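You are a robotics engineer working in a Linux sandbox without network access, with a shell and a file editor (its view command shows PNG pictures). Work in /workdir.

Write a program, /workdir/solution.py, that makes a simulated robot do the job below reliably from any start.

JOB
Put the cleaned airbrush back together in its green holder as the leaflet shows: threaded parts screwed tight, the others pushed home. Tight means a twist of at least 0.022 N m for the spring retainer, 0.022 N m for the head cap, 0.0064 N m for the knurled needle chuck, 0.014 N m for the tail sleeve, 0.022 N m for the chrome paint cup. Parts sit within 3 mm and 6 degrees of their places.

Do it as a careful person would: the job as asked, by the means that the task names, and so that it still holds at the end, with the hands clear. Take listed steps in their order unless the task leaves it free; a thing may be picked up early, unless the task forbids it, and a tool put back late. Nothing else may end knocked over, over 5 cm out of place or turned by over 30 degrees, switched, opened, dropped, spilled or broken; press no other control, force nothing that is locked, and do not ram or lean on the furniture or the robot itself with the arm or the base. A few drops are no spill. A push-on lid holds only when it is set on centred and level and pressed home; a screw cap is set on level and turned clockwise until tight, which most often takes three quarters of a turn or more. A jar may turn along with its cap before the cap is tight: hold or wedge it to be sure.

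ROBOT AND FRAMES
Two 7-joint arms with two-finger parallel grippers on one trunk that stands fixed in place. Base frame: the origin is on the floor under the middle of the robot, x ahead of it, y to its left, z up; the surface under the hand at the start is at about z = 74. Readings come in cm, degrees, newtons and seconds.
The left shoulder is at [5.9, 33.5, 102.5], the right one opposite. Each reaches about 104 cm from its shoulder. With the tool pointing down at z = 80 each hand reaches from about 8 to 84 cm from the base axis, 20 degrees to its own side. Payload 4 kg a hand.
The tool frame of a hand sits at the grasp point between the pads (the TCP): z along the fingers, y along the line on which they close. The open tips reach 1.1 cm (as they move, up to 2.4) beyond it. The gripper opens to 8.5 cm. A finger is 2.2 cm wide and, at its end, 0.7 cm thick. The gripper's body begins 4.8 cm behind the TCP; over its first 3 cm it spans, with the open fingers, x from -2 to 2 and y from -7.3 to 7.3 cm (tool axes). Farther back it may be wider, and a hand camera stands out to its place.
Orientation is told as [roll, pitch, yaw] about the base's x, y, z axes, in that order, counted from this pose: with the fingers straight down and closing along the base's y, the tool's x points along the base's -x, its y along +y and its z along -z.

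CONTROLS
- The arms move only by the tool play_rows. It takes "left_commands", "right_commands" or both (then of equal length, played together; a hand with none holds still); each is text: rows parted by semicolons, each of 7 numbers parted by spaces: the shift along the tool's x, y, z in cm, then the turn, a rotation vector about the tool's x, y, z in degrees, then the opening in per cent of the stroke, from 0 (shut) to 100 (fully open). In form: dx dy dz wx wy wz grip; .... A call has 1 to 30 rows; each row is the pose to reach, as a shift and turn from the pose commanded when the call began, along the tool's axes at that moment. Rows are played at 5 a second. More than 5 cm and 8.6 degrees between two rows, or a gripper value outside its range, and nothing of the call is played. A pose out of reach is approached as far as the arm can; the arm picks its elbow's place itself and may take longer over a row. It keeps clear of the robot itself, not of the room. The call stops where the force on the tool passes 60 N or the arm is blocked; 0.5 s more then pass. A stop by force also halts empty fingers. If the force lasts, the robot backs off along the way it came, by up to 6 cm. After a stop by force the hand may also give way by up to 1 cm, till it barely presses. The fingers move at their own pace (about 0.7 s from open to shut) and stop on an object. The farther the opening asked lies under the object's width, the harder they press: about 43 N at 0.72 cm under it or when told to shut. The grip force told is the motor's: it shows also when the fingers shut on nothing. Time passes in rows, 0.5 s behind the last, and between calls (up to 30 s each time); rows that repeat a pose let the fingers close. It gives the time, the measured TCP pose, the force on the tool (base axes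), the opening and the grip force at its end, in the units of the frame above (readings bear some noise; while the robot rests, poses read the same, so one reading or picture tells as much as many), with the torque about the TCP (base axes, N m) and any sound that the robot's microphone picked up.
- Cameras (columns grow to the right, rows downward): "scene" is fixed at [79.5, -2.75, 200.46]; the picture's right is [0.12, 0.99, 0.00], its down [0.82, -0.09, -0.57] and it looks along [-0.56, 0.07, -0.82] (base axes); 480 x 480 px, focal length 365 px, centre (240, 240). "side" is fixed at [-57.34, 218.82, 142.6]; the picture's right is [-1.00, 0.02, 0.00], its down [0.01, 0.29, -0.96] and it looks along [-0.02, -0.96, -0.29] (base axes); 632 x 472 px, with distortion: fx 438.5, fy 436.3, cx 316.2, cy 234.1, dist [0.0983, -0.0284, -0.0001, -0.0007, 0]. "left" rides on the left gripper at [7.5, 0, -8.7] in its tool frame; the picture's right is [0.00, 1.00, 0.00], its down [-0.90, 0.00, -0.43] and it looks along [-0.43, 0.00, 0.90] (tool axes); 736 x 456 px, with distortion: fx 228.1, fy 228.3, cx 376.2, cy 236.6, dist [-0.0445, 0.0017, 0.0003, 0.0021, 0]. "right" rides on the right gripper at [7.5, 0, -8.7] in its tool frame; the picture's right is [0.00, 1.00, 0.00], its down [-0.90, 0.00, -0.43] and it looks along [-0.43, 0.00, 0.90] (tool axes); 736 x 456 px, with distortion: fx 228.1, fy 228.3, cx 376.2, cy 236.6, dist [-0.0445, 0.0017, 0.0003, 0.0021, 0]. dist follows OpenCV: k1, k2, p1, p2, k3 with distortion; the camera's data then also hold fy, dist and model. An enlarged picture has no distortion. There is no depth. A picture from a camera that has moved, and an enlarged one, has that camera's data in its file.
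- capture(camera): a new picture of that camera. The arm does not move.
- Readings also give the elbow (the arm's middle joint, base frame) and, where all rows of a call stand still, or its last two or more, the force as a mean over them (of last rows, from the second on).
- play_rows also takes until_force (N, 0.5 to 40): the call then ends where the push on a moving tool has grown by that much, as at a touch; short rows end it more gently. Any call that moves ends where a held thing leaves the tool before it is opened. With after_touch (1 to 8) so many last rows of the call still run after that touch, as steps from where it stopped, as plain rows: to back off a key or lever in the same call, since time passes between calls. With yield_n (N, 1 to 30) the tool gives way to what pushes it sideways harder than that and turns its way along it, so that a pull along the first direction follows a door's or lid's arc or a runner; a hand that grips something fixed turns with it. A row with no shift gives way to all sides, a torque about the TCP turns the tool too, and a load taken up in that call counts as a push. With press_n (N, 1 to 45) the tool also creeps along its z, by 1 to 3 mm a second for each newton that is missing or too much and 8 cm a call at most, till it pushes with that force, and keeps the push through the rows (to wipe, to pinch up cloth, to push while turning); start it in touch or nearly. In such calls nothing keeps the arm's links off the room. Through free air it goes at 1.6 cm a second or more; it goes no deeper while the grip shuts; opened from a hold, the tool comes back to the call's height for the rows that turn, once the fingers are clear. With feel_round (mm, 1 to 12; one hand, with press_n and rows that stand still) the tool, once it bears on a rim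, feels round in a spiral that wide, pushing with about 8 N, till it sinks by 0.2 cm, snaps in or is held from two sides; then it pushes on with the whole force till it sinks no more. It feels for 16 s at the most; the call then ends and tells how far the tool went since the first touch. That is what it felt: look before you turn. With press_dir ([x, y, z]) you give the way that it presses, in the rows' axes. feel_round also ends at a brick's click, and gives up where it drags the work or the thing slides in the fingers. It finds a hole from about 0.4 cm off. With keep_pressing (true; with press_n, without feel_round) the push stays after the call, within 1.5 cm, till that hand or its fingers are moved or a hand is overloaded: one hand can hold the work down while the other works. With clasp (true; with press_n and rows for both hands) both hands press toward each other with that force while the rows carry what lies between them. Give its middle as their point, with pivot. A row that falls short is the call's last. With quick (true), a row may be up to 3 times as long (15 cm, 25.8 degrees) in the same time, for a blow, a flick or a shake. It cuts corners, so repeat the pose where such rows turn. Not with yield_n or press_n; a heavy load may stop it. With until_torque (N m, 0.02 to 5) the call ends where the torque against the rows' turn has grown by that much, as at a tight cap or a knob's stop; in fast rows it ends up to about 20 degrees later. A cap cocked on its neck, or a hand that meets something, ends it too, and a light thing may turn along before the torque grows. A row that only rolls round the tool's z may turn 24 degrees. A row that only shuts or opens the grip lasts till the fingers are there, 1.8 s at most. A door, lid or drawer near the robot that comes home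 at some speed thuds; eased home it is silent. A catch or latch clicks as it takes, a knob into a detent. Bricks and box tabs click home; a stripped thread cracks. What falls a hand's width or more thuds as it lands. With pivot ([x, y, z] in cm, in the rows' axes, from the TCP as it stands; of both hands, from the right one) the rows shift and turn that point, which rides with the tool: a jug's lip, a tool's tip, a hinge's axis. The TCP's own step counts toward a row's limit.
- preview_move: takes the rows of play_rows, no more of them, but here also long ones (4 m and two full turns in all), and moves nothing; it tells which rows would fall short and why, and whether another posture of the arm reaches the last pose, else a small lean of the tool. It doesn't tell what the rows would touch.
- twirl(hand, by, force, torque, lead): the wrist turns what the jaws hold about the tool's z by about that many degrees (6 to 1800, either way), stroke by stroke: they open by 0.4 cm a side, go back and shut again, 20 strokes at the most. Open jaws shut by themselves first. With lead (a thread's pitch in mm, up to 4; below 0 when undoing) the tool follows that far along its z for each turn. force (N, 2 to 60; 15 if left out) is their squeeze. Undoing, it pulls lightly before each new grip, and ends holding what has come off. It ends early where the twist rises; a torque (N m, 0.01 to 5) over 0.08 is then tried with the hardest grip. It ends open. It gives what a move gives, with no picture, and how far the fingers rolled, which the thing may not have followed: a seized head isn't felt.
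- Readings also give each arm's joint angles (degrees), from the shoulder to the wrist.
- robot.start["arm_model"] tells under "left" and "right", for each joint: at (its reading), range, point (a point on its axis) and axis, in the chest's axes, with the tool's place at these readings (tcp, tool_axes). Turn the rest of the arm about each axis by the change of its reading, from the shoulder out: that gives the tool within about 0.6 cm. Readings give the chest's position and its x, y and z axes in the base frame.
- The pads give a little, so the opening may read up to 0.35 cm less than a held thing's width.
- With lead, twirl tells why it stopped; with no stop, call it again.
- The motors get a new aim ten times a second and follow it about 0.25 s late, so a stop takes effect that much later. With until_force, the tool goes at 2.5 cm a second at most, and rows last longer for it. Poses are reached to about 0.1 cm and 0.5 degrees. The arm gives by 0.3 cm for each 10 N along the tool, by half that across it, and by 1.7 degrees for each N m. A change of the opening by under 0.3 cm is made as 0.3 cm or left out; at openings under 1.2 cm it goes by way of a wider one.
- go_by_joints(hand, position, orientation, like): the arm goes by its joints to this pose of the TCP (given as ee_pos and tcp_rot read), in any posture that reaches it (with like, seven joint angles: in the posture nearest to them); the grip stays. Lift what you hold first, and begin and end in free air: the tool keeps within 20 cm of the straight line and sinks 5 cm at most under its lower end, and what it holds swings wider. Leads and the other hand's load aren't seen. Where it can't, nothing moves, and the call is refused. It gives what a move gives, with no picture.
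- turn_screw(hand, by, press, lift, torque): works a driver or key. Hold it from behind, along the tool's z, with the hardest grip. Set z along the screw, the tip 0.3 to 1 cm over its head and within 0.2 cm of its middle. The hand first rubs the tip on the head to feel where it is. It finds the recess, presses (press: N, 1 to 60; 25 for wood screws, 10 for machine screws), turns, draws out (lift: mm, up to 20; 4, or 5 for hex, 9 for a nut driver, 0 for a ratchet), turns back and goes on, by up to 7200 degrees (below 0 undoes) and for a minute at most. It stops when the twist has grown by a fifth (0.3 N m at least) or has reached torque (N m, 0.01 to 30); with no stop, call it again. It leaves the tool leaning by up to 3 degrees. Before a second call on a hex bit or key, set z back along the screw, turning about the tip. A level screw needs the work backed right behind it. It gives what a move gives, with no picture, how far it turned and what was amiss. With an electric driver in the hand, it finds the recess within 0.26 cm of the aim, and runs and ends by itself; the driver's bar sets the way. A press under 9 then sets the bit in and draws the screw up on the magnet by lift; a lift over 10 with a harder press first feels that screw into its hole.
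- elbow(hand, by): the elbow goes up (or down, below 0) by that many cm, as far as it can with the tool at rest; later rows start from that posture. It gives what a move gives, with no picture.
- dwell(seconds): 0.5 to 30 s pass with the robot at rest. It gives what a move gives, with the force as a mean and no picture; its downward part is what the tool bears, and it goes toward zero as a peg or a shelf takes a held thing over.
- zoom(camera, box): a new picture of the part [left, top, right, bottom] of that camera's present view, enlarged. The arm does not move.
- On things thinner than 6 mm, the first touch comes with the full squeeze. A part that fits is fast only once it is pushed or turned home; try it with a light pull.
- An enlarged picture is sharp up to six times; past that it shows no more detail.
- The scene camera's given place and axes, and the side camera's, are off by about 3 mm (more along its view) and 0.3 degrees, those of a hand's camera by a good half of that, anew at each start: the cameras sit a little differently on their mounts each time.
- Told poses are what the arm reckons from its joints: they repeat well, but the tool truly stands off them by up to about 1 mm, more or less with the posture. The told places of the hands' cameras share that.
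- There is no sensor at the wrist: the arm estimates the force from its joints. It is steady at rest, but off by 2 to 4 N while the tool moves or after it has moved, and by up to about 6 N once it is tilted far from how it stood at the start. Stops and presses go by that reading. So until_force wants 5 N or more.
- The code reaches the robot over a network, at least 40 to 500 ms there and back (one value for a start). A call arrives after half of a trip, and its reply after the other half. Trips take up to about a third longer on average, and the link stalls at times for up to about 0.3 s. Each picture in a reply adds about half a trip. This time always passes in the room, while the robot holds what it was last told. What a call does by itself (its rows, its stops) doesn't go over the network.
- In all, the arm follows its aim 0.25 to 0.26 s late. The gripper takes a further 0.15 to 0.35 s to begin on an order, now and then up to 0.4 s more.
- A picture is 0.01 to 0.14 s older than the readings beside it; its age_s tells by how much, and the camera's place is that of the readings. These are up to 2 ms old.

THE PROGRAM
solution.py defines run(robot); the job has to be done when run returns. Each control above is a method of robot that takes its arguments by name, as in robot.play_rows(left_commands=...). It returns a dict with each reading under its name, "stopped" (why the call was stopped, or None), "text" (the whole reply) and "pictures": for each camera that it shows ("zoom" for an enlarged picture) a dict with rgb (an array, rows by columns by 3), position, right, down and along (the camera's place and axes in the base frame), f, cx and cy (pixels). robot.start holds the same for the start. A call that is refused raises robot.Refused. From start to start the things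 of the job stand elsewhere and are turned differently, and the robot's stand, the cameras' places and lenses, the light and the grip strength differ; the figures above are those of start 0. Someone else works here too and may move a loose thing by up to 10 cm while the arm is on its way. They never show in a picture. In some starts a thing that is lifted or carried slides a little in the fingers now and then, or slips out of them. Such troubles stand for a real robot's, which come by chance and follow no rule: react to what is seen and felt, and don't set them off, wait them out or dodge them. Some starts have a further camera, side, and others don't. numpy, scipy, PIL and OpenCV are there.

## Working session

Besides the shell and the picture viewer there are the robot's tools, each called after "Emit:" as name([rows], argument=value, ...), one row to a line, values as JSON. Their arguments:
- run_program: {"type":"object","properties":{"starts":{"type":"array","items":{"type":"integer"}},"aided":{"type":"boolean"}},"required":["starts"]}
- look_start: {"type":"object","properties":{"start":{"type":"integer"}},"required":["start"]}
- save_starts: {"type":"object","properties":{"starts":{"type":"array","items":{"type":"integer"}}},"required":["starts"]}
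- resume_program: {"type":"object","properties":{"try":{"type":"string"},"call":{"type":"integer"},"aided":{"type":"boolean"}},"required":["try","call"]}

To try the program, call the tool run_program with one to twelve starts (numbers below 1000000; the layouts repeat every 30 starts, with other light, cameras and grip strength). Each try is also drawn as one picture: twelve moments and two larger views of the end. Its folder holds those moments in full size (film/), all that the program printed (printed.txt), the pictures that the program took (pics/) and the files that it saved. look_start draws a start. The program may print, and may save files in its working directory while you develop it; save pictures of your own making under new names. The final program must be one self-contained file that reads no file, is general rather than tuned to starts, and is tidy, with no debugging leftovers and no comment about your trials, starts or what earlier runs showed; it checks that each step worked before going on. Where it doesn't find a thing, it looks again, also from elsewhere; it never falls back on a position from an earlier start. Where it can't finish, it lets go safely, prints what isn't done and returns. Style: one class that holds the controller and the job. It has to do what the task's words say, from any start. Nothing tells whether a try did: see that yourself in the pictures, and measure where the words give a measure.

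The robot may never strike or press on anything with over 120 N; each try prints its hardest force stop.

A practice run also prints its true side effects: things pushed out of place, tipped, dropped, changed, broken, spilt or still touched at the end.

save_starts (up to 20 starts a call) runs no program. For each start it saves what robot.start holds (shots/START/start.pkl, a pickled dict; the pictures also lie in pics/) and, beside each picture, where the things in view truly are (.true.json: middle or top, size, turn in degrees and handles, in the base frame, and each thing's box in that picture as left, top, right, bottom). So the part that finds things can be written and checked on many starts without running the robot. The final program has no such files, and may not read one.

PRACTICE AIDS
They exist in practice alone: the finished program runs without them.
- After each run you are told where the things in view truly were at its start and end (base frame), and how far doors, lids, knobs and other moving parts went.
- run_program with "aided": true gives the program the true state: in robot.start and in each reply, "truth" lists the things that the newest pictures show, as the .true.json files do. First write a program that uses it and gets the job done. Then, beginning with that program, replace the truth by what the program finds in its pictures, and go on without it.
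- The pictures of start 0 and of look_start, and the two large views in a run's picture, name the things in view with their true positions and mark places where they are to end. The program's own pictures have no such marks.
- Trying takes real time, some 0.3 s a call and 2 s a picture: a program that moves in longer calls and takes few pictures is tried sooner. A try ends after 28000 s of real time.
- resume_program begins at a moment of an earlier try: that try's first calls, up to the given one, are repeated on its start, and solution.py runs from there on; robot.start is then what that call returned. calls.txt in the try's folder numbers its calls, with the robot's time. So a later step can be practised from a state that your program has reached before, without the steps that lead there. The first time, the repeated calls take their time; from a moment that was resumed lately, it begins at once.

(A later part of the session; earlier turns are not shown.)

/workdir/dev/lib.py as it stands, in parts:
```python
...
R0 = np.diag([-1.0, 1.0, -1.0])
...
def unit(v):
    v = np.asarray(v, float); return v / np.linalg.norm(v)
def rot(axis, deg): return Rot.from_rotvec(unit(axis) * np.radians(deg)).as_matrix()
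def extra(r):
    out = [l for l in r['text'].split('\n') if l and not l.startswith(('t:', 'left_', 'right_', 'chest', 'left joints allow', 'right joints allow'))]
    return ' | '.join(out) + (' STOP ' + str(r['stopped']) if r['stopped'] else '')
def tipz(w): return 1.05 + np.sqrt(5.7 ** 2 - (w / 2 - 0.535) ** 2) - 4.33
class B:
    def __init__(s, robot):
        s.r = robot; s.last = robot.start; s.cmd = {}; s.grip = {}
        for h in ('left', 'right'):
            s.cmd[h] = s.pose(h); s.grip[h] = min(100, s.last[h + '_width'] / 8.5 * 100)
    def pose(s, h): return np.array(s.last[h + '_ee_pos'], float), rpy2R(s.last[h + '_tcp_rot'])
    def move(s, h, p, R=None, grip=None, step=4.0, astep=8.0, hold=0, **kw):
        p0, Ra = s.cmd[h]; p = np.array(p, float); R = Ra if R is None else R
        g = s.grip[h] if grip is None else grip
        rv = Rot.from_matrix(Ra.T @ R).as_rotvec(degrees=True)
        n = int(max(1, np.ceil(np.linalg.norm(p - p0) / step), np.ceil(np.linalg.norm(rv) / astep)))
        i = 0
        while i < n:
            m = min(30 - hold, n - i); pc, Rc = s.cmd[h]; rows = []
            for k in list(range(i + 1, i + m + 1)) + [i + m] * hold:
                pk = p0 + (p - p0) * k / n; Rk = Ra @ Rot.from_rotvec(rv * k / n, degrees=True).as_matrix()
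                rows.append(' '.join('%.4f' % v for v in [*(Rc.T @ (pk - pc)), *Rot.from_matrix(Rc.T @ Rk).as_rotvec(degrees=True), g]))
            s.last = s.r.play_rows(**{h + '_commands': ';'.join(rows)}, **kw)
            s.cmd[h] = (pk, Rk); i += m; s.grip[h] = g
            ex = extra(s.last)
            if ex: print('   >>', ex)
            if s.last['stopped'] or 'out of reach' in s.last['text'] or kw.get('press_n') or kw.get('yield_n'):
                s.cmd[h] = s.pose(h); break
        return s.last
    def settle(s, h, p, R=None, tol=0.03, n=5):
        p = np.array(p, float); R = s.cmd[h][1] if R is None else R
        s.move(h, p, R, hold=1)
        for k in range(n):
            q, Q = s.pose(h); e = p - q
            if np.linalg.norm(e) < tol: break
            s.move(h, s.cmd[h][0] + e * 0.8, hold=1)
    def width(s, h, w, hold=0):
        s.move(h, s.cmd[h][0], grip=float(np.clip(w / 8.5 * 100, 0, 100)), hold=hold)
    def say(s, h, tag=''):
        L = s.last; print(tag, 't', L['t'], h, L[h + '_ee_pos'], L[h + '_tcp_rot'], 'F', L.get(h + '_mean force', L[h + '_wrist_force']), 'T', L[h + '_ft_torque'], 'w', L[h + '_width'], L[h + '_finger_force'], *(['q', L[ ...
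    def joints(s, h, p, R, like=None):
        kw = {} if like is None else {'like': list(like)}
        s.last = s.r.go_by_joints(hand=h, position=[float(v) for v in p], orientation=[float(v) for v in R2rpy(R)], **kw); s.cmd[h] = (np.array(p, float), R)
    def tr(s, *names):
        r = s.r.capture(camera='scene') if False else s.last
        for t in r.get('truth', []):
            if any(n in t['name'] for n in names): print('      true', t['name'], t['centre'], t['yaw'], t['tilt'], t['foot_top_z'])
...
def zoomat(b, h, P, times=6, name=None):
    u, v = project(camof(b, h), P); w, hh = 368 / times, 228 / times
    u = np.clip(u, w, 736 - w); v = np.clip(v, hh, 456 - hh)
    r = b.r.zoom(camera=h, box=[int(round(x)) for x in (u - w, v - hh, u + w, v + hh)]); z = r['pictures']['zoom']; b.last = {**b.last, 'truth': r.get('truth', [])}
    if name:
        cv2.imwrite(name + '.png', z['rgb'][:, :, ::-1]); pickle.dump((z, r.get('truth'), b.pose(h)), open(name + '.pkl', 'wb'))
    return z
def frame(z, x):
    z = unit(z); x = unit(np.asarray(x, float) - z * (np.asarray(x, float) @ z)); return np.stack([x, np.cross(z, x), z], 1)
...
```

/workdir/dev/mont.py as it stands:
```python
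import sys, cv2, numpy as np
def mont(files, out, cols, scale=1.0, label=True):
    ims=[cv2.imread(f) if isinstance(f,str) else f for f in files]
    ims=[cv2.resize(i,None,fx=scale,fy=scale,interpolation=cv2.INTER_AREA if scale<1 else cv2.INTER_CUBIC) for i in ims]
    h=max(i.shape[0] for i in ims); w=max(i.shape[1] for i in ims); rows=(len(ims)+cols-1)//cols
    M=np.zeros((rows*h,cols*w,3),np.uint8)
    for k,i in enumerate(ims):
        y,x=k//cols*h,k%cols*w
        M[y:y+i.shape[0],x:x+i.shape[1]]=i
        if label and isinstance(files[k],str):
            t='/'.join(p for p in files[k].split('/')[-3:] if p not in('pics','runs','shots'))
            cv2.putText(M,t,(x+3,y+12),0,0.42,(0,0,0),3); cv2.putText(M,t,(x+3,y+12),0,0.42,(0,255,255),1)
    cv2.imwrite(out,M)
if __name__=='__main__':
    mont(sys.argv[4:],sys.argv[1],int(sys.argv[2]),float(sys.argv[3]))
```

```bash
cd /workdir; d=$(ls -d runs/* | tail -1); cat $d/printed.txt; python3 dev/mont.py v/a.png 2 0.8 $d/bar_*.png $d/film/11*
```

```text
before t 13.4 left [43.02, -11.02, 82.0] [0.0, 0.0, 0.0] F [-0.04, -0.29, 1.29] T [0.28, 0.26, -0.13] w 7.04 0.1 q [46.7, 48.6, -5.9, 75.4, 5.4, 56.3, 126.4]
gripped t 14.8 left [43.04, -11.01, 82.0] [0.0, 0.0, 0.1] F [0.02, -0.33, 1.21] T [0.15, 0.45, -0.11] w 5.27 44.1 q [46.7, 48.6, -5.9, 75.3, 5.4, 56.3, 126.3]
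up t 18.3 left [43.02, -11.04, 83.97] [0.1, 0.0, 0.0] F [0.38, 0.26, -9.08] T [-0.02, 0.11, 0.01] w 5.27 43.7 q [46.6, 47.2, -6.3, 74.3, 5.5, 58.9, 126.3]
down1 t 21.3 left [43.03, -11.02, 82.95] [0.1, 0.0, 0.0] F [0.01, 0.46, -7.81] T [0.02, 0.0, 0.01] w 5.27 44.1 q [46.5, 47.9, -6.3, 74.8, 5.7, 57.7, 126.2]
down t 24.8 left [43.01, -11.04, 82.01] [0.1, 0.0, 0.0] F [-0.09, 0.62, -7.04] T [0.08, 0.03, -0.12] w 5.27 44.0 q [46.5, 48.7, -6.4, 75.3, 5.8, 56.4, 126.0]
      true airbrush holder [43.0, -11.5, 78.5] -90.0 0 [74.9, 82.2]
at barrel t 37.7 left [34.37, -11.85, 76.74] [0.1, 9.9, 0.0] F [0.3, -0.3, 1.1] T [0.4, 0.0, 0.11] w 8.53 0.0 q [47.8, 52.3, -9.4, 80.7, -0.7, 53.2, 126.5]
gripped t 39.1 left [34.38, -11.83, 76.74] [0.1, 9.9, 0.0] F [0.55, -0.28, 0.87] T [0.4, 0.05, 0.08] w 7.6 43.3 q [47.8, 52.3, -9.4, 80.8, -0.7, 53.2, 126.5]
      true bare airbrush barrel [32.8, -12.1, 89.5] -1.0 89 [88.7, 90.3]
turned t 46.8 left [41.79, -11.09, 89.14] [-1.2, -80.1, 1.3] F [2.2, 4.4, -2.5] T [0.1, -0.07, -0.73] w 7.6 43.6 q [88.6, 58.2, 8.2, 106.0, 90.8, 72.2, 15.9]
above t 51.8 left [41.83, -11.02, 84.1] [-1.0, -80.0, 1.1] F [3.2, 5.8, -0.2] T [0.19, 0.08, -0.97] w 7.6 43.4 q [88.4, 65.1, 7.9, 103.6, 91.3, 72.2, 11.3]
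      true airbrush holder [43.0, -11.5, 78.5] -90.0 0 [74.9, 82.2]
      true bare airbrush barrel [43.1, -11.3, 82.4] -170.0 90 [80.4, 84.5]
dz 1.5 t 54.0 left [41.77, -10.96, 83.95] [-0.9, -80.1, 1.2] F [0.0, 9.1, 6.47] T [0.18, 0.25, -0.97] w 7.6 44.0 q [88.5, 65.4, 7.9, 103.5, 91.2, 72.4, 11.1]
dz 1.0 t 55.7 left [41.83, -10.89, 83.18] [0.2, -80.0, 0.2] F [0.48, 9.53, 0.83] T [0.27, 0.19, -0.82] w 7.6 43.4 q [88.3, 66.4, 7.8, 103.1, 91.2, 72.3, 10.7]
dz 0.6 t 57.5 left [41.85, -10.88, 82.72] [0.0, -80.0, 0.4] F [1.25, 9.23, 0.21] T [0.14, 0.15, -0.91] w 7.6 44.1 q [88.3, 67.0, 7.8, 102.8, 91.2, 72.3, 10.3]
dz 0.4 t 58.8 left [41.85, -10.88, 82.57] [-0.1, -79.9, 0.5] F [1.93, 8.27, 0.36] T [0.2, 0.29, -0.78] w 7.6 43.7 q [88.3, 67.1, 7.8, 102.8, 91.3, 72.3, 10.2]
dz 0.2 t 60.4 left [41.86, -10.88, 82.48] [-0.1, -79.5, 0.4] F [1.13, 8.9, 3.47] T [0.28, 0.49, -1.03] w 7.6 43.6 q [88.1, 66.9, 7.6, 102.8, 91.4, 71.9, 10.4]
dz 0.0 t 62.1 left [41.89, -10.88, 82.39] [0.0, -79.0, 0.3] F [1.13, 8.67, 4.58] T [0.15, 0.47, -0.67] w 7.6 44.1 q [87.9, 66.7, 7.5, 103.0, 91.6, 71.5, 10.4]
dz -0.2 t 63.6 left [41.92, -10.95, 82.3] [-0.8, -78.6, 1.5] F [0.4, 8.86, 8.62] T [-0.22, -0.37, -1.06] w 7.6 43.5 q [87.7, 66.6, 7.3, 102.5, 91.0, 71.4, 11.0]
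dz -0.4 t 65.2 left [41.94, -11.05, 82.3] [-2.0, -78.6, 2.7] F [2.12, 6.72, 9.9] T [0.07, 2.15, -0.17] w 7.6 43.7 q [87.7, 66.6, 7.2, 102.4, 91.0, 71.4, 10.8]
dz -0.6 t 66.6 left [41.91, -11.23, 82.27] [-1.7, -78.5, 2.4] F [2.65, 4.38, 12.78] T [0.18, 1.38, -0.71] w 7.6 43.8 q [87.7, 66.6, 7.2, 102.0, 90.9, 71.3, 11.2]
      true airbrush holder [43.0, -11.9, 78.5] -90.0 0 [74.9, 82.2]
      true bare airbrush barrel [43.1, -11.5, 80.6] 10.0 90 [78.6, 82.7]
```

View /workdir/v/a.png

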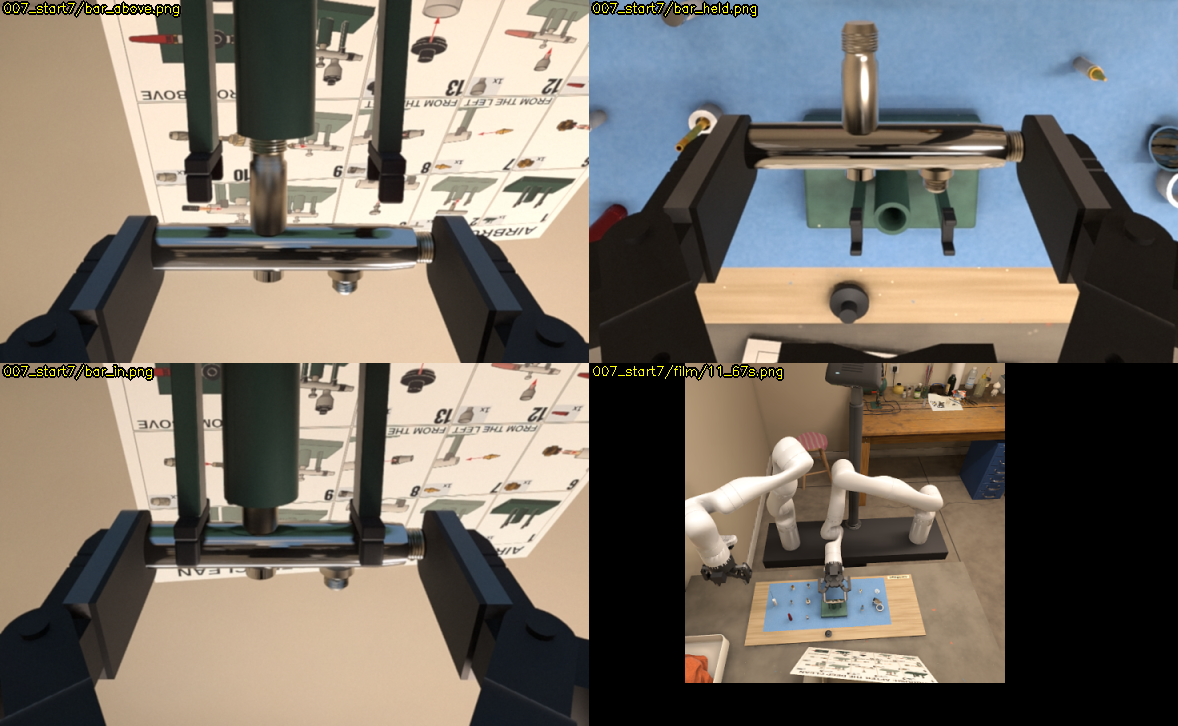

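```bash
cd /workdir; cat > dev/e1.py <<'EOF'
def run(robot):
    b = B(robot); L, Rh = 'left', 'right'
    b.move(Rh, [45, -45, 105])
    Y = rot([0,0,1], 180)
    b.joints(L, [36, -8, 100], Y @ R0); b.say(L, 'yawed')
    R = rot([0,1,0], 10) @ Y @ R0; ax = np.array([34.17, -11.5, 75.55]); off = np.array([0.0, 0, 1.0])
    p = ax - R @ off
    b.move(L, p + [0,0,12], R, grip=100); b.move(L, p + [0,0,2]); b.settle(L, p); b.say(L, 'at barrel')
    b.width(L, 6.5); b.say(L, 'gripped')
    q, Q = b.pose(L); off = Q.T @ (ax - q)
    b.move(L, p + [0,0,3], step=1); b.move(L, p + [0,0,14]); zoomat(b, L, b.cmd[L][0], 2.5, 'bar_held'); b.tr('barrel')
    R2 = rot([0,1,0], -90) @ R; tgt = np.array([43, -10.7, 81.9])
    b.move(L, tgt + [0,0,7] - R2 @ off, R2); b.say(L, 'turned')
    b.settle(L, tgt + [0,0,2.5] - R2 @ off); b.say(L, 'above'); zoomat(b, L, tgt, 2.5, 'bar_above'); b.tr('barrel', 'holder')
    for dz in (2.0, 1.5, 1.0, 0.6, 0.4, 0.2, 0.0, -0.2, -0.4, -0.6, -0.8, -1.0, -1.2):
        b.move(L, tgt + [0,0,dz] - R2 @ off, step=0.2, hold=2); b.say(L, 'dz %.1f' % dz)
        if b.last['left_wrist_force'][2] > 25: break
    zoomat(b, L, tgt, 2.5, 'bar_in'); b.tr('barrel', 'holder')
    for dz in (-0.4, 0, 0.2, 0.4, 0.6, 0.8, 1.0, 1.3):
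        b.move(L, tgt + [0,0,dz] - R2 @ off, step=0.2, hold=2); b.say(L, 'dz %.1f' % dz)
    zoomat(b, L, tgt, 2.5, 'bar_pull'); b.tr('barrel', 'holder')
EOF
sed -i "s/, 'q', L\[h + '_joint angles'\])/, *(['q', L[h + '_joint angles']] if tag[:2] != 'dz' else []))/" dev/lib.py
cat dev/lib.py dev/e1.py > solution.py
```

```text
(no output)
```

Emit:
run_program(starts=[7], aided=true)

```text
start 7: the program ran to its end; ended at 74 s after 45 calls; force stops 0; side effects: ab body is still touched; picture: runs/008_start7/film.png
truly, at the start (base frame, cm): airbrush holder middle [43.0, -11.5, 78.5], turned -90.0 degrees; bare airbrush barrel middle [32.7, -11.8, 75.5], turned 0.0 degrees; return spring middle [46.5, -23.0, 77.0], turned -90.0 degrees; trigger button middle [32.5, -23.0, 77.1], turned -90.0 degrees; needle tube middle [39.5, -23.0, 77.1], turned -90.0 degrees; spring retainer middle [32.5, -30.0, 76.9], turned -90.0 degrees; brass nozzle middle [36.0, 0.0, 77.3], turned -90.0 degrees; head cap middle [44.0, 0.0, 77.2], turned -90.0 degrees; long needle middle [39.5, -36.9, 80.8], turned -90.0 degrees; knurled needle chuck middle [39.5, -30.0, 77.1], turned -90.0 degrees; tail sleeve middle [46.5, -30.0, 77.7], turned -90.0 degrees; chrome paint cup middle [41.3, 6.8, 76.0], turned 75.0 degrees; paint cup lid middle [53.5, -14.4, 75.8], turned -143.0 degrees; airbrush board middle [42.0, -11.5, 76.7], turned -90.0 degrees; airbrush leaflet middle [70.2, -2.8, 87.3], turned -98.0 degrees; orange t-shirt middle [67.3, -65.2, 77.6], its own corners (two of the hem, then the upper outer ends) [[67.8, -73.1, 74.5], [66.9, -65.9, 74.5], [77.1, -60.2, 74.5], [59.6, -70.7, 74.5]], the middle of its top edge [69.6, -56.8, 74.9], 21% lying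 open
truly, at the end (base frame, cm): airbrush holder middle [43.0, -11.5, 78.5], turned -90.0 degrees; bare airbrush barrel middle [43.0, -11.0, 81.8], turned -30.0 degrees; return spring middle [46.5, -23.0, 77.0], turned -90.0 degrees; trigger button middle [32.5, -23.0, 77.1], turned -90.0 degrees; needle tube middle [39.5, -23.0, 77.1], turned -90.0 degrees; spring retainer middle [32.5, -30.0, 76.9], turned -90.0 degrees; head cap middle [44.0, 0.0, 77.2], turned -90.0 degrees; long needle middle [39.5, -36.9, 80.8], turned -90.0 degrees; knurled needle chuck middle [39.5, -30.0, 77.1], turned -90.0 degrees; tail sleeve middle [46.5, -30.0, 77.7], turned -90.0 degrees; chrome paint cup middle [41.3, 6.8, 76.0], turned 75.0 degrees; paint cup lid middle [53.5, -14.4, 75.8], turned -143.0 degrees; airbrush board middle [42.0, -11.5, 76.7], turned -90.0 degrees; airbrush leaflet middle [70.2, -2.8, 87.3], turned -98.0 degrees; orange t-shirt middle [67.3, -65.2, 77.6], its own corners (two of the hem, then the upper outer ends) [[67.8, -73.1, 74.5], [66.9, -65.9, 74.5], [77.1, -60.2, 74.5], [59.6, -70.7, 74.5]], the middle of its top edge [69.6, -56.8, 74.9], 21% lying open; shirt basket middle [68.2, -65.5, 77.5], turned 0.0 degrees
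left [42.03, -10.78, 83.06] [0.9, 79.8, -179.2] F [3.18, 4.42, -1.45] T [-0.17, 0.13, -0.8] w 7.6 43.7
dz 0.6 t 46.0 left [42.04, -10.78, 82.7] [0.9, 79.8, -179.2] F [2.92, 3.5, -0.18] T [-0.08, 0.28, -0.61] w 7.6 43.8
dz 0.4 t 47.3 left [42.05, -10.77, 82.49] [0.9, 79.8, -179.2] F [2.87, 4.71, -1.21] T [-0.05, 0.16, -0.85] w 7.6 43.4
dz 0.2 t 48.9 left [42.05, -10.79, 82.27] [1.0, 79.8, -179.1] F [3.01, 4.11, -1.12] T [0.02, 0.07, -0.73] w 7.6 43.6
dz 0.0 t 50.5 left [42.04, -10.79, 82.26] [1.6, 79.9, -178.4] F [1.58, 5.09, 2.68] T [0.01, -0.07, -0.78] w 7.6 43.4
dz -0.2 t 52.0 left [42.04, -10.79, 82.26] [1.9, 80.0, -178.1] F [1.13, 5.49, 4.68] T [0.01, -0.04, -0.79] w 7.6 43.6
dz -0.4 t 53.6 left [42.03, -10.79, 82.26] [2.2, 80.2, -177.9] F [0.09, 6.33, 9.32] T [0.07, -0.05, -0.81] w 7.6 44.1
dz -0.6 t 55.0 left [42.05, -10.8, 82.25] [2.2, 80.4, -177.7] F [-0.57, 6.68, 12.69] T [0.14, -0.08, -0.75] w 7.6 43.4
dz -0.8 t 56.6 left [42.1, -10.8, 82.24] [2.2, 80.5, -177.7] F [-0.48, 6.66, 14.78] T [0.15, -0.12, -0.73] w 7.6 43.5
dz -1.0 t 58.2 left [42.1, -10.8, 82.23] [2.4, 80.8, -177.5] F [-0.07, 6.7, 18.07] T [0.18, -0.15, -0.77] w 7.6 43.7
dz -1.2 t 59.8 left [42.1, -10.82, 82.2] [3.2, 81.0, -176.7] F [-0.89, 7.23, 21.25] T [0.16, -0.21, -0.77] w 7.6 43.5
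      true airbrush holder [43.0, -11.5, 78.5] -90.0 0 [74.9, 82.2]
      true bare airbrush barrel [43.1, -11.1, 80.6] 75.0 90 [78.6, 82.7]
dz -0.4 t 62.2 left [42.11, -10.84, 82.21] [2.0, 80.6, -177.9] F [2.16, 5.48, 8.18] T [-0.04, -0.16, -0.89] w 7.6 43.9
dz 0.0 t 64.1 left [42.12, -10.84, 82.22] [0.9, 80.4, -179.0] F [3.66, 4.67, 2.73] T [-0.03, -0.16, -0.92] w 7.6 44.6
dz 0.2 t 65.6 left [42.05, -10.83, 82.23] [0.1, 80.2, -179.8] F [3.43, 4.93, 0.1] T [0.0, -0.08, -0.91] w 7.6 44.2
dz 0.4 t 67.2 left [42.06, -10.78, 82.46] [-0.1, 80.1, 179.9] F [3.48, 3.91, -2.89] T [0.01, -0.09, -0.69] w 7.6 44.0
dz 0.6 t 68.6 left [42.05, -10.79, 82.65] [-0.1, 80.1, 180.0] F [3.47, 3.55, -1.84] T [0.05, 0.16, -0.71] w 7.6 43.7
dz 0.8 t 70.2 left [42.07, -10.8, 82.86] [-0.1, 80.1, 180.0] F [3.02, 3.53, -1.86] T [0.12, -0.01, -0.64] w 7.6 43.8
dz 1.0 t 71.8 left [42.05, -10.77, 83.07] [-0.1, 80.1, 180.0] F [3.53, 4.25, -1.71] T [0.12, -0.04, -0.78] w 7.6 43.8
dz 1.3 t 73.4 left [42.05, -10.78, 83.38] [0.0, 80.1, -180.0] F [2.6, 4.27, -1.04] T [0.13, 0.02, -0.68] w 7.6 43.9
      true airbrush holder [43.0, -11.5, 78.5] -90.0 0 [74.9, 82.2]
      true bare airbrush barrel [43.0, -11.0, 81.8] -30.0 90 [79.7, 83.8]
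```

```bash
cd /workdir; d=$(ls -d runs/* | tail -1); head -22 $d/printed.txt
```

```text
yawed t 10.5 left [36.01, -8.0, 99.98] [0.1, -0.1, -179.9] F [0.3, -0.2, 1.5] T [0.18, 0.14, -0.15] w 8.53 0.0 q [76.0, 32.0, 38.6, 77.3, -19.9, 77.4, -37.5]
at barrel t 20.4 left [34.39, -11.47, 76.54] [0.0, -9.8, 180.0] F [0.6, 0.6, 1.8] T [0.13, 0.11, -0.05] w 8.53 0.0 q [68.4, 53.8, 28.5, 82.8, -35.5, 59.5, -27.5]
gripped t 21.8 left [34.37, -11.57, 76.51] [0.0, -9.7, 180.0] F [-0.01, 0.22, 1.22] T [0.13, 0.04, -0.13] w 7.6 43.8 q [68.5, 53.9, 28.5, 82.6, -35.5, 59.6, -27.7]
      true bare airbrush barrel [32.7, -11.8, 89.5] 0.0 90 [88.8, 90.2]
turned t 31.1 left [42.08, -10.77, 89.07] [1.1, 80.0, -179.0] F [2.5, 4.2, -1.6] T [0.1, -0.01, -0.68] w 7.6 44.2 q [87.3, 58.0, 6.9, 106.7, 92.1, 72.9, -164.8]
above t 38.4 left [41.99, -10.75, 84.54] [1.0, 79.8, -179.1] F [3.3, 4.5, -0.3] T [0.03, 0.36, -0.54] w 7.6 43.7 q [87.2, 64.2, 6.6, 104.6, 92.5, 73.1, -169.0]
      true airbrush holder [43.0, -11.5, 78.5] -90.0 0 [74.9, 82.2]
      true bare airbrush barrel [43.0, -11.1, 82.9] 180.0 90 [80.9, 85.0]
dz 2.0 t 40.7 left [42.05, -10.81, 84.06] [0.9, 79.8, -179.2] F [2.02, 4.17, -1.51] T [0.0, 0.12, -0.61] w 7.6 43.7
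dz 1.5 t 42.4 left [42.0, -10.79, 83.58] [0.8, 79.7, -179.3] F [1.3, 4.17, -0.84] T [-0.05, 0.23, -0.69] w 7.6 43.7
dz 1.0 t 44.2 left [42.03, -10.78, 83.06] [0.9, 79.8, -179.2] F [3.18, 4.42, -1.45] T [-0.17, 0.13, -0.8] w 7.6 43.7
dz 0.6 t 46.0 left [42.04, -10.78, 82.7] [0.9, 79.8, -179.2] F [2.92, 3.5, -0.18] T [-0.08, 0.28, -0.61] w 7.6 43.8
dz 0.4 t 47.3 left [42.05, -10.77, 82.49] [0.9, 79.8, -179.2] F [2.87, 4.71, -1.21] T [-0.05, 0.16, -0.85] w 7.6 43.4
dz 0.2 t 48.9 left [42.05, -10.79, 82.27] [1.0, 79.8, -179.1] F [3.01, 4.11, -1.12] T [0.02, 0.07, -0.73] w 7.6 43.6
dz 0.0 t 50.5 left [42.04, -10.79, 82.26] [1.6, 79.9, -178.4] F [1.58, 5.09, 2.68] T [0.01, -0.07, -0.78] w 7.6 43.4
dz -0.2 t 52.0 left [42.04, -10.79, 82.26] [1.9, 80.0, -178.1] F [1.13, 5.49, 4.68] T [0.01, -0.04, -0.79] w 7.6 43.6
dz -0.4 t 53.6 left [42.03, -10.79, 82.26] [2.2, 80.2, -177.9] F [0.09, 6.33, 9.32] T [0.07, -0.05, -0.81] w 7.6 44.1
dz -0.6 t 55.0 left [42.05, -10.8, 82.25] [2.2, 80.4, -177.7] F [-0.57, 6.68, 12.69] T [0.14, -0.08, -0.75] w 7.6 43.4
dz -0.8 t 56.6 left [42.1, -10.8, 82.24] [2.2, 80.5, -177.7] F [-0.48, 6.66, 14.78] T [0.15, -0.12, -0.73] w 7.6 43.5
dz -1.0 t 58.2 left [42.1, -10.8, 82.23] [2.4, 80.8, -177.5] F [-0.07, 6.7, 18.07] T [0.18, -0.15, -0.77] w 7.6 43.7
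dz -1.2 t 59.8 left [42.1, -10.82, 82.2] [3.2, 81.0, -176.7] F [-0.89, 7.23, 21.25] T [0.16, -0.21, -0.77] w 7.6 43.5
      true airbrush holder [43.0, -11.5, 78.5] -90.0 0 [74.9, 82.2]
```

```bash
cd /workdir; sed -n 28,45p runs/008_start7/calls.txt; cat > dev/e1.py <<'EOF'
def run(robot):
    b = B(robot); L, Rh = 'left', 'right'
    b.say(L,'resumed'); b.width(L, 8.5)
    p, R = b.pose(L); b.move(L, p + [-1, 0, 4], step=1); b.move(L, p + [-3, 0, 14]); b.move(L, [42, 22, 100], rot([0,0,1], 180) @ R0)
    b.move(Rh, [43, -11, 100], R0); zoomat(b, Rh, [43,-11,82], 5, 'rest'); b.tr('barrel', 'holder')
    b.width(Rh, 0.0); b.move(Rh, [43, -11.5, 85.6]); 
    b.move(Rh, [43, -11.5, 84], step=0.2, until_force=5); b.say(Rh, 'touch')
    for f in (15, 30, 44):
        b.move(Rh, b.cmd[Rh][0], hold=10, press_n=f); b.say(Rh, 'dz press')
    b.move(Rh, [43, -11.5, 88]); 
    R = rot([0,0,1], -90) @ R0
    b.move(Rh, [43, -11.0, 88], R, grip=40); b.settle(Rh, [43, -10.4, 83.8]); b.say(Rh, 'dz'); b.width(Rh, 0); b.say(Rh, 'gripped')
    for z in (84.0, 84.3, 84.6, 85.0):
        b.move(Rh, [43, -10.4, z], step=0.2, hold=2); b.say(Rh, 'dz %.1f' % z)
    zoomat(b, Rh, [43,-11,82], 3, 'pull'); b.tr('barrel', 'holder')
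    b.move(Rh, [43, -10.4, 83.7], step=0.2, hold=2); b.width(Rh, 3); b.move(Rh, [43, -10.4, 92]); b.move(Rh, [40,-15,95], R0)
EOF
cat dev/lib.py dev/e1.py > solution.py
```

```text
28 48.9 s play_rows
29 50.5 s play_rows
30 52.0 s play_rows
31 53.6 s play_rows
32 55.0 s play_rows
33 56.6 s play_rows
34 58.2 s play_rows
35 59.8 s play_rows
36 60.1 s zoom
37 62.2 s play_rows
38 64.1 s play_rows
39 65.6 s play_rows
40 67.2 s play_rows
41 68.6 s play_rows
42 70.2 s play_rows
43 71.8 s play_rows
44 73.4 s play_rows
45 73.7 s zoom
```

Emit:
resume_program(try="runs/008_start7", call=38, aided=true)

```text
start 7: the program ran to its end; ended at 120 s after 30 calls; force stops 1, the hardest at 69 N; side effects: none; picture: runs/009_start7/film.png
truly, at the start (base frame, cm): airbrush holder middle [43.0, -11.5, 78.5], turned -90.0 degrees; bare airbrush barrel middle [32.7, -11.8, 75.5], turned 0.0 degrees; return spring middle [46.5, -23.0, 77.0], turned -90.0 degrees; trigger button middle [32.5, -23.0, 77.1], turned -90.0 degrees; needle tube middle [39.5, -23.0, 77.1], turned -90.0 degrees; spring retainer middle [32.5, -30.0, 76.9], turned -90.0 degrees; brass nozzle middle [36.0, 0.0, 77.3], turned -90.0 degrees; head cap middle [44.0, 0.0, 77.2], turned -90.0 degrees; long needle middle [39.5, -36.9, 80.8], turned -90.0 degrees; knurled needle chuck middle [39.5, -30.0, 77.1], turned -90.0 degrees; tail sleeve middle [46.5, -30.0, 77.7], turned -90.0 degrees; chrome paint cup middle [41.3, 6.8, 76.0], turned 75.0 degrees; paint cup lid middle [53.5, -14.4, 75.8], turned -143.0 degrees; airbrush board middle [42.0, -11.5, 76.7], turned -90.0 degrees; airbrush leaflet middle [70.2, -2.8, 87.3], turned -98.0 degrees; orange t-shirt middle [67.3,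 -65.2, 77.6], its own corners (two of the hem, then the upper outer ends) [[67.8, -73.1, 74.5], [66.9, -65.9, 74.5], [77.1, -60.2, 74.5], [59.6, -70.7, 74.5]], the middle of its top edge [69.6, -56.8, 74.9], 21% lying open
truly, at the end (base frame, cm): airbrush holder middle [42.9, -11.6, 78.5], turned -90.0 degrees; bare airbrush barrel middle [42.9, -11.1, 80.6], turned 85.0 degrees; return spring middle [46.5, -23.0, 77.0], turned -90.0 degrees; trigger button middle [32.5, -23.0, 77.1], turned -90.0 degrees; needle tube middle [39.5, -23.0, 77.1], turned -90.0 degrees; spring retainer middle [32.5, -30.0, 76.9], turned -90.0 degrees; brass nozzle middle [36.0, 0.0, 77.3], turned -90.0 degrees; head cap middle [44.0, 0.0, 77.2], turned -90.0 degrees; long needle middle [39.4, -37.0, 80.8], turned -90.0 degrees; knurled needle chuck middle [39.5, -30.0, 77.1], turned -90.0 degrees; tail sleeve middle [46.5, -30.0, 77.7], turned -90.0 degrees; chrome paint cup middle [41.3, 6.8, 76.0], turned 75.0 degrees; paint cup lid middle [53.5, -14.5, 75.8], turned -143.0 degrees; airbrush board middle [42.0, -11.5, 76.7], turned -90.0 degrees; airbrush leaflet middle [70.2, -2.8, 87.3], turned -98.0 degrees
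0.0, -0.2, 0.1] F [-2.92, -0.43, 14.52] T [-0.15, -0.22, -0.01] w 0.0 33.8
dz press t 88.5 right [43.14, -11.49, 85.33] [0.2, -0.2, 0.1] F [-5.93, -1.47, 28.96] T [-0.16, -0.14, 0.02] w 0.0 34.2
dz press t 91.5 right [43.14, -11.47, 85.29] [0.3, -0.2, 0.1] F [-9.14, -2.41, 43.35] T [-0.19, -0.01, 0.02] w 0.0 33.8
   >> right hand out of reach, approached as far as the arm can: row 5 (row 5: joint 6, 7 at its end (1 is at the shoulder); short by 0.1 cm and 3.0 degrees)
   >> right hand out of reach, approached as far as the arm can: row 1 (row 1: joint 6, 7 at its end (1 is at the shoulder); short by 1.3 cm and 0.0 degrees)
   >> right hand out of reach, approached as far as the arm can: row 1 (row 1: joint 6, 7 at its end (1 is at the shoulder); short by 1.1 cm and 0.0 degrees)
   >> stops so far: 1, the hardest at 69 N | stopped in row 2 (right hand): the force on the tool passed its limit at 69 N (the readings are from after the stop); the commanded pose is now the measured one STOP stopped in row 2 (right hand): the force on the tool passed its limit at 69 N (the readings are from after the stop); the commanded pose is now the measured one
   >> stops so far: 1, the hardest at 69 N
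dz t 102.7 right [43.23, -10.47, 85.03] [2.7, -1.3, -33.8] F [-2.6, -3.8, 25.8] T [-0.39, -0.24, -0.2] w 2.64 5.0
   >> stops so far: 1, the hardest at 69 N
gripped t 104.7 right [43.46, -9.97, 85.23] [3.7, -1.2, -33.6] F [6.1, 6.41, 21.72] T [0.11, -0.45, -0.41] w 0.71 43.3 q [72.1, 90.3, 120.2, 109.5, -83.6, 117.6, -175.6]
   >> stops so far: 1, the hardest at 69 N
dz 84.0 t 106.0 right [43.45, -9.97, 85.23] [3.6, -1.3, -33.6] F [10.14, 8.14, 25.26] T [0.09, -0.47, -0.37] w 0.71 43.6
   >> stops so far: 1, the hardest at 69 N
dz 84.3 t 107.6 right [43.42, -9.97, 85.24] [3.6, -1.4, -33.6] F [10.43, 8.75, 21.28] T [0.08, -0.51, -0.38] w 0.71 43.2
   >> stops so far: 1, the hardest at 69 N
dz 84.6 t 109.2 right [43.39, -9.96, 85.27] [3.4, -1.3, -33.6] F [8.87, 9.16, 15.5] T [0.04, -0.52, -0.36] w 0.71 43.4
   >> stops so far: 1, the hardest at 69 N
dz 85.0 t 111.0 right [43.21, -9.99, 85.31] [3.3, -1.1, -33.5] F [6.95, 10.38, 7.74] T [-0.13, -0.48, -0.15] w 0.71 43.8
      true airbrush holder [42.8, -11.5, 78.6] -90.0 1 [74.9, 82.4]
      true bare airbrush barrel [42.7, -11.1, 80.7] -177.0 90 [78.6, 82.8]
   >> stops so far: 1, the hardest at 69 N
   >> stops so far: 1, the hardest at 69 N
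   >> stops so far: 1, the hardest at 69 N
   >> stops so far: 1, the hardest at 69 N
```

```bash
cd /workdir; cat > dev/kin.py <<'EOF'
class Arm:
    def __init__(s, m, chest):
        s.q0 = np.radians(m['at']); s.pt = np.array(m['point']) + chest; s.ax = np.array([unit(a) for a in m['axis']])
        s.lo, s.hi = np.radians(np.array(m['range'])).T; s.tcp = np.array(m['tcp']) + chest
        U, _, V = np.linalg.svd(np.array(m['tool_axes']).T); s.R = U @ V
    def fk(s, q):
        M = np.eye(3); t = np.zeros(3); P = []; A = []
        for i in range(7):
            P.append(M @ s.pt[i] + t); A.append(M @ s.ax[i])
            a = s.ax[i]; K = np.array([[0, -a[2], a[1]], [a[2], 0, -a[0]], [-a[1], a[0], 0]]); d = q[i] - s.q0[i]
            Ri = np.eye(3) + np.sin(d) * K + (1 - np.cos(d)) * K @ K
            t = t + M @ (s.pt[i] - Ri @ s.pt[i]); M = M @ Ri
        return M @ s.tcp + t, M @ s.R, np.array(P), np.array(A)
    def ik(s, p, R, q, n=60, ref=None):
        q = np.array(q, float)
        for it in range(n):
            pc, Rc, P, A = s.fk(q)
            e = np.r_[(p - pc) / 30, Rot.from_matrix(R @ Rc.T).as_rotvec()]
            if np.linalg.norm(e) < 1e-4 and (ref is None or it > 25): return q, True
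            J = np.r_[np.cross(A, pc - P).T / 30, A.T]
            Ji = J.T @ np.linalg.inv(J @ J.T + 1e-4 * np.eye(6)); dq = Ji @ e
            if ref is not None and it < 25: dq += (np.eye(7) - Ji @ J) @ (ref - q) * 0.4
            q = np.clip(q + dq * min(1, 0.4 / max(np.abs(dq).max(), 1e-9)), s.lo, s.hi)
        return q, np.linalg.norm(e) < 2e-3
EOF
python3 - <<'EOF'
s=open('/workdir/dev/lib.py').read()
s=s.replace("""                s.cmd[h] = s.pose(h); break
""","""                s.cmd[h] = s.pose(h)
                if 'out of reach' in s.last['text'] or 'passed its limit' in s.last['text']: s.say(h, 'ABORT'); raise SystemError('abort')
                break
""")
s=s.replace("'right joints allow'))]","'right joints allow', 'stops so far'))]").replace(" + (' STOP ' + str(r['stopped']) if r['stopped'] else '')","")
open('/workdir/dev/lib.py','w').write(s)
EOF
cat runs/009_start7/calls.txt | sed -n 38,62p; head -12 runs/009_start7/printed.txt
```

```text
38 64.1 s play_rows
39 65.8 s play_rows
40 67.6 s play_rows
41 69.1 s play_rows
42 72.8 s play_rows
43 76.1 s play_rows
44 76.4 s zoom
45 79.3 s play_rows
46 80.9 s play_rows
47 82.5 s play_rows
48 85.5 s play_rows
49 88.5 s play_rows
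50 91.5 s play_rows
51 92.5 s play_rows
52 94.8 s play_rows
53 95.8 s play_rows
54 97.5 s play_rows
55 98.5 s play_rows
56 99.7 s play_rows
57 100.9 s play_rows
58 102.7 s play_rows
59 104.7 s play_rows
60 106.0 s play_rows
61 107.6 s play_rows
62 109.2 s play_rows
resumed t 64.1 left [42.14, -10.83, 82.24] [0.9, 80.4, -179.0] F [3.66, 4.67, 2.73] T [-0.03, -0.16, -0.92] w 7.6 43.8 q [87.2, 67.8, 6.6, 102.7, 92.6, 73.6, -170.7]
      true airbrush holder [43.0, -11.5, 78.5] -90.0 0 [74.9, 82.2]
      true bare airbrush barrel [43.0, -11.1, 80.6] 77.0 90 [78.6, 82.7]
   >> stopped in row 4 (right hand): the force on the tool changed by as much as was asked; the commanded pose now lies on the row's line, as far along as the tool got STOP stopped in row 4 (right hand): the force on the tool changed by as much as was asked; the commanded pose now lies on the row's line, as far along as the tool got
touch t 82.5 right [43.09, -11.5, 85.35] [-0.1, 0.0, 0.1] F [-1.1, 1.0, 0.8] T [-0.19, -0.2, 0.0] w 0.0 33.4 q [75.0, 52.6, 78.0, 107.7, -55.8, 70.0, -157.4]
dz press t 85.5 right [43.13, -11.49, 85.34] [0.0, -0.2, 0.1] F [-2.92, -0.43, 14.52] T [-0.15, -0.22, -0.01] w 0.0 33.8
dz press t 88.5 right [43.14, -11.49, 85.33] [0.2, -0.2, 0.1] F [-5.93, -1.47, 28.96] T [-0.16, -0.14, 0.02] w 0.0 34.2
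dz press t 91.5 right [43.14, -11.47, 85.29] [0.3, -0.2, 0.1] F [-9.14, -2.41, 43.35] T [-0.19, -0.01, 0.02] w 0.0 33.8
   >> right hand out of reach, approached as far as the arm can: row 5 (row 5: joint 6, 7 at its end (1 is at the shoulder); short by 0.1 cm and 3.0 degrees)
   >> right hand out of reach, approached as far as the arm can: row 1 (row 1: joint 6, 7 at its end (1 is at the shoulder); short by 1.3 cm and 0.0 degrees)
   >> right hand out of reach, approached as far as the arm can: row 1 (row 1: joint 6, 7 at its end (1 is at the shoulder); short by 1.1 cm and 0.0 degrees)
   >> stops so far: 1, the hardest at 69 N | stopped in row 2 (right hand): the force on the tool passed its limit at 69 N (the readings are from after the stop); the commanded pose is now the measured one STOP stopped in row 2 (right hand): the force on the tool passed its limit at 69 N (the readings are from after the stop); the commanded pose is now the measured one
```

```bash
cd /workdir; cat > dev/e1.py <<'EOF'
def run(robot):
    b = B(robot); L, Rh = 'left', 'right'
    R = rot([0,0,1], 90) @ R0
    b.move(Rh, [43, -11.0, 90], R, grip=40); b.settle(Rh, [43, -10.4, 83.8]); b.say(Rh, 'dz'); b.width(Rh, 0); b.say(Rh, 'gripped')
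    for z in (84.0, 84.3, 84.6, 85.0):
        b.move(Rh, [43, -10.4, z], step=0.2, hold=2); b.say(Rh, 'dz %.1f' % z)
    zoomat(b, Rh, [43,-11,82], 3, 'pull'); b.tr('barrel', 'holder')
    b.move(Rh, [43, -10.4, 83.7], step=0.2, hold=2); b.width(Rh, 3); b.move(Rh, [43, -10.4, 92]); 
    # trigger
    P = np.array([32.5, -23, 78.1]); b.move(Rh, [32.5, -23, 92], grip=30); b.settle(Rh, P + [0,0,1.9]); b.say(Rh, 'at trigger'); b.width(Rh, 0.8); b.say(Rh, 'gripped')
    q = b.pose(Rh)[0]; off = P - q
    for dz in (0.3, 0.6, 1.0, 2.0):
        b.move(Rh, q + [0,0,dz], step=0.3, hold=2); b.say(Rh, 'dz %.1f' % dz)
    b.move(Rh, q + [0,0,12]); T = np.array([43, -11.55, 82.95])
    b.move(Rh, T + [0,0,8] - off); b.settle(Rh, T + [0,0,2.3] - off); zoomat(b, Rh, T, 6, 'trig_above'); b.tr('trigger', 'barrel')
    b.move(L, [52, 0, 92], frame([-0.6,-0.6,-0.4],[0,0,1]), hold=2); zoomat(b, L, T, 6, 'trig_above_l')
    for dz in (2.0, 1.8, 1.6, 1.4, 1.2, 1.0, 0.8, 0.6, 0.4, 0.2):
        b.move(Rh, T + [0,0,dz] - off, step=0.2, hold=2); b.say(Rh, 'dz %.1f' % dz)
        if b.last['right_wrist_force'][2] > 25: break
    zoomat(b, L, T, 6, 'trig_in_l'); b.tr('trigger', 'barrel')
    q = b.pose(Rh)[0]
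    for dz in (0, 0.2, 0.4, 0.6, 0.8):
        b.move(Rh, q + [0,0,dz], step=0.2, hold=2); b.say(Rh, 'dz %.1f' % dz)
    zoomat(b, L, T, 6, 'trig_pull_l'); b.tr('trigger', 'barrel')
EOF
cat dev/lib.py dev/e1.py > solution.py
```

```text
(no output)
```

Emit:
resume_program(try="runs/009_start7", call=51, aided=true)

```text
start 7: the program ran to its end; ended at 175 s after 54 calls; force stops 0; side effects: ab trigger is still touched; picture: runs/010_start7/film.png
truly, at the start (base frame, cm): airbrush holder middle [43.0, -11.5, 78.5], turned -90.0 degrees; bare airbrush barrel middle [32.7, -11.8, 75.5], turned 0.0 degrees; return spring middle [46.5, -23.0, 77.0], turned -90.0 degrees; trigger button middle [32.5, -23.0, 77.1], turned -90.0 degrees; needle tube middle [39.5, -23.0, 77.1], turned -90.0 degrees; spring retainer middle [32.5, -30.0, 76.9], turned -90.0 degrees; brass nozzle middle [36.0, 0.0, 77.3], turned -90.0 degrees; head cap middle [44.0, 0.0, 77.2], turned -90.0 degrees; long needle middle [39.5, -36.9, 80.8], turned -90.0 degrees; knurled needle chuck middle [39.5, -30.0, 77.1], turned -90.0 degrees; tail sleeve middle [46.5, -30.0, 77.7], turned -90.0 degrees; chrome paint cup middle [41.3, 6.8, 76.0], turned 75.0 degrees; paint cup lid middle [53.5, -14.4, 75.8], turned -143.0 degrees; airbrush board middle [42.0, -11.5, 76.7], turned -90.0 degrees; airbrush leaflet middle [70.2, -2.8, 87.3], turned -98.0 degrees; orange t-shirt middle [67.3, -65.2, 77.6], its own corners (two of the hem, then the upper outer ends) [[67.8, -73.1, 74.5], [66.9, -65.9, 74.5], [77.1, -60.2, 74.5], [59.6, -70.7, 74.5]], the middle of its top edge [69.6, -56.8, 74.9], 21% lying open
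truly, at the end (base frame, cm): airbrush holder middle [43.0, -11.5, 78.5], turned -90.0 degrees; bare airbrush barrel middle [43.0, -11.1, 81.4], turned 62.0 degrees; return spring middle [46.5, -23.0, 77.0], turned -90.0 degrees; trigger button middle [43.0, -11.5, 84.1], turned -89.0 degrees; needle tube middle [39.5, -23.0, 77.1], turned -90.0 degrees; head cap middle [44.0, 0.0, 77.2], turned -90.0 degrees; knurled needle chuck middle [39.5, -30.0, 77.1], turned -90.0 degrees; tail sleeve middle [46.5, -30.0, 77.7], turned -90.0 degrees; chrome paint cup middle [41.3, 6.8, 76.0], turned 75.0 degrees; paint cup lid middle [53.5, -14.4, 75.8], turned -143.0 degrees; airbrush board middle [42.0, -11.5, 76.7], turned -90.0 degrees; airbrush leaflet middle [70.2, -2.8, 87.3], turned -98.0 degrees
 -0.2] T [-0.41, -0.59, 0.0] w 1.21 20.4
dz 1.0 t 134.0 right [32.51, -22.85, 81.02] [0.0, 0.0, 89.8] F [-1.0, 0.62, -1.0] T [-0.22, -0.15, 0.01] w 1.21 20.8
dz 2.0 t 136.7 right [32.44, -22.91, 82.04] [0.0, 0.0, 89.8] F [-2.28, 1.01, -0.34] T [-0.34, -0.18, 0.07] w 1.21 20.8
      true bare airbrush barrel [43.0, -11.0, 80.6] 102.0 90 [78.6, 82.7]
      true trigger button [43.0, -11.5, 84.3] -90.0 6 [83.2, 85.4]
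dz 2.0 t 152.1 right [43.02, -11.47, 86.77] [0.0, 0.1, 89.8] F [-1.09, 1.66, 0.46] T [-0.37, -0.17, 0.17] w 1.21 20.9
dz 1.8 t 153.7 right [43.01, -11.46, 86.62] [0.0, 0.1, 89.8] F [-1.63, 1.37, -0.94] T [-0.2, -0.57, 0.06] w 1.21 20.8
dz 1.6 t 155.2 right [43.01, -11.45, 86.39] [0.1, 0.1, 89.8] F [-1.49, 0.64, -0.83] T [-0.36, -0.34, 0.05] w 1.21 20.9
dz 1.4 t 156.6 right [43.03, -11.44, 86.37] [0.0, 0.0, 89.8] F [-1.87, 0.47, 3.14] T [-0.38, -0.34, 0.07] w 1.21 21.2
dz 1.2 t 158.2 right [43.03, -11.45, 86.22] [0.1, -0.1, 89.8] F [-2.29, 0.33, 4.44] T [-0.24, -0.43, 0.01] w 1.21 20.7
dz 1.0 t 159.8 right [43.06, -11.44, 86.19] [0.0, -0.1, 89.8] F [-3.24, 0.82, 8.22] T [-0.27, -0.41, 0.0] w 1.21 20.6
   >> heard: snap
dz 0.8 t 161.3 right [43.11, -11.44, 86.02] [-0.2, 0.0, 89.8] F [-2.35, -0.33, 10.55] T [-0.35, -0.36, 0.04] w 1.21 20.5
dz 0.6 t 163.0 right [43.15, -11.43, 85.9] [-0.2, -0.1, 89.8] F [-2.75, 0.56, 11.93] T [-0.43, -0.45, 0.05] w 1.21 20.2
dz 0.4 t 164.3 right [43.13, -11.44, 85.72] [-0.3, -0.1, 89.8] F [-1.26, 0.78, 11.44] T [-0.23, -0.47, -0.02] w 1.21 20.4
dz 0.2 t 165.9 right [43.11, -11.46, 85.5] [-0.3, -0.1, 89.8] F [-1.46, 0.38, 9.9] T [-0.32, -0.48, 0.09] w 1.15 19.8
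      true bare airbrush barrel [43.1, -11.0, 80.6] -139.0 90 [78.6, 82.7]
      true trigger button [43.1, -11.5, 83.3] -89.0 0 [82.3, 84.3]
dz 0.0 t 168.1 right [43.13, -11.43, 85.51] [0.0, 0.1, 89.8] F [-1.19, 0.4, 0.13] T [-0.36, -0.43, 0.07] w 1.15 19.5
dz 0.2 t 169.7 right [43.11, -11.45, 85.69] [0.0, 0.1, 89.8] F [-1.28, 0.77, -0.83] T [-0.19, -0.44, -0.04] w 1.15 19.9
dz 0.4 t 171.3 right [43.08, -11.43, 85.89] [0.0, 0.1, 89.8] F [-1.85, 1.13, -1.15] T [-0.23, -0.36, 0.06] w 1.15 20.0
dz 0.6 t 172.7 right [43.06, -11.45, 86.04] [0.0, 0.1, 89.8] F [-1.52, 0.16, -0.83] T [-0.15, -0.24, 0.16] w 1.15 20.4
dz 0.8 t 174.4 right [43.06, -11.49, 86.31] [0.0, 0.1, 89.8] F [-1.7, 0.23, -1.02] T [-0.2, -0.36, 0.0] w 1.15 19.9
      true bare airbrush barrel [43.0, -11.1, 81.4] 62.0 90 [79.4, 83.5]
      true trigger button [43.0, -11.5, 84.1] -89.0 0 [83.1, 85.1]
```

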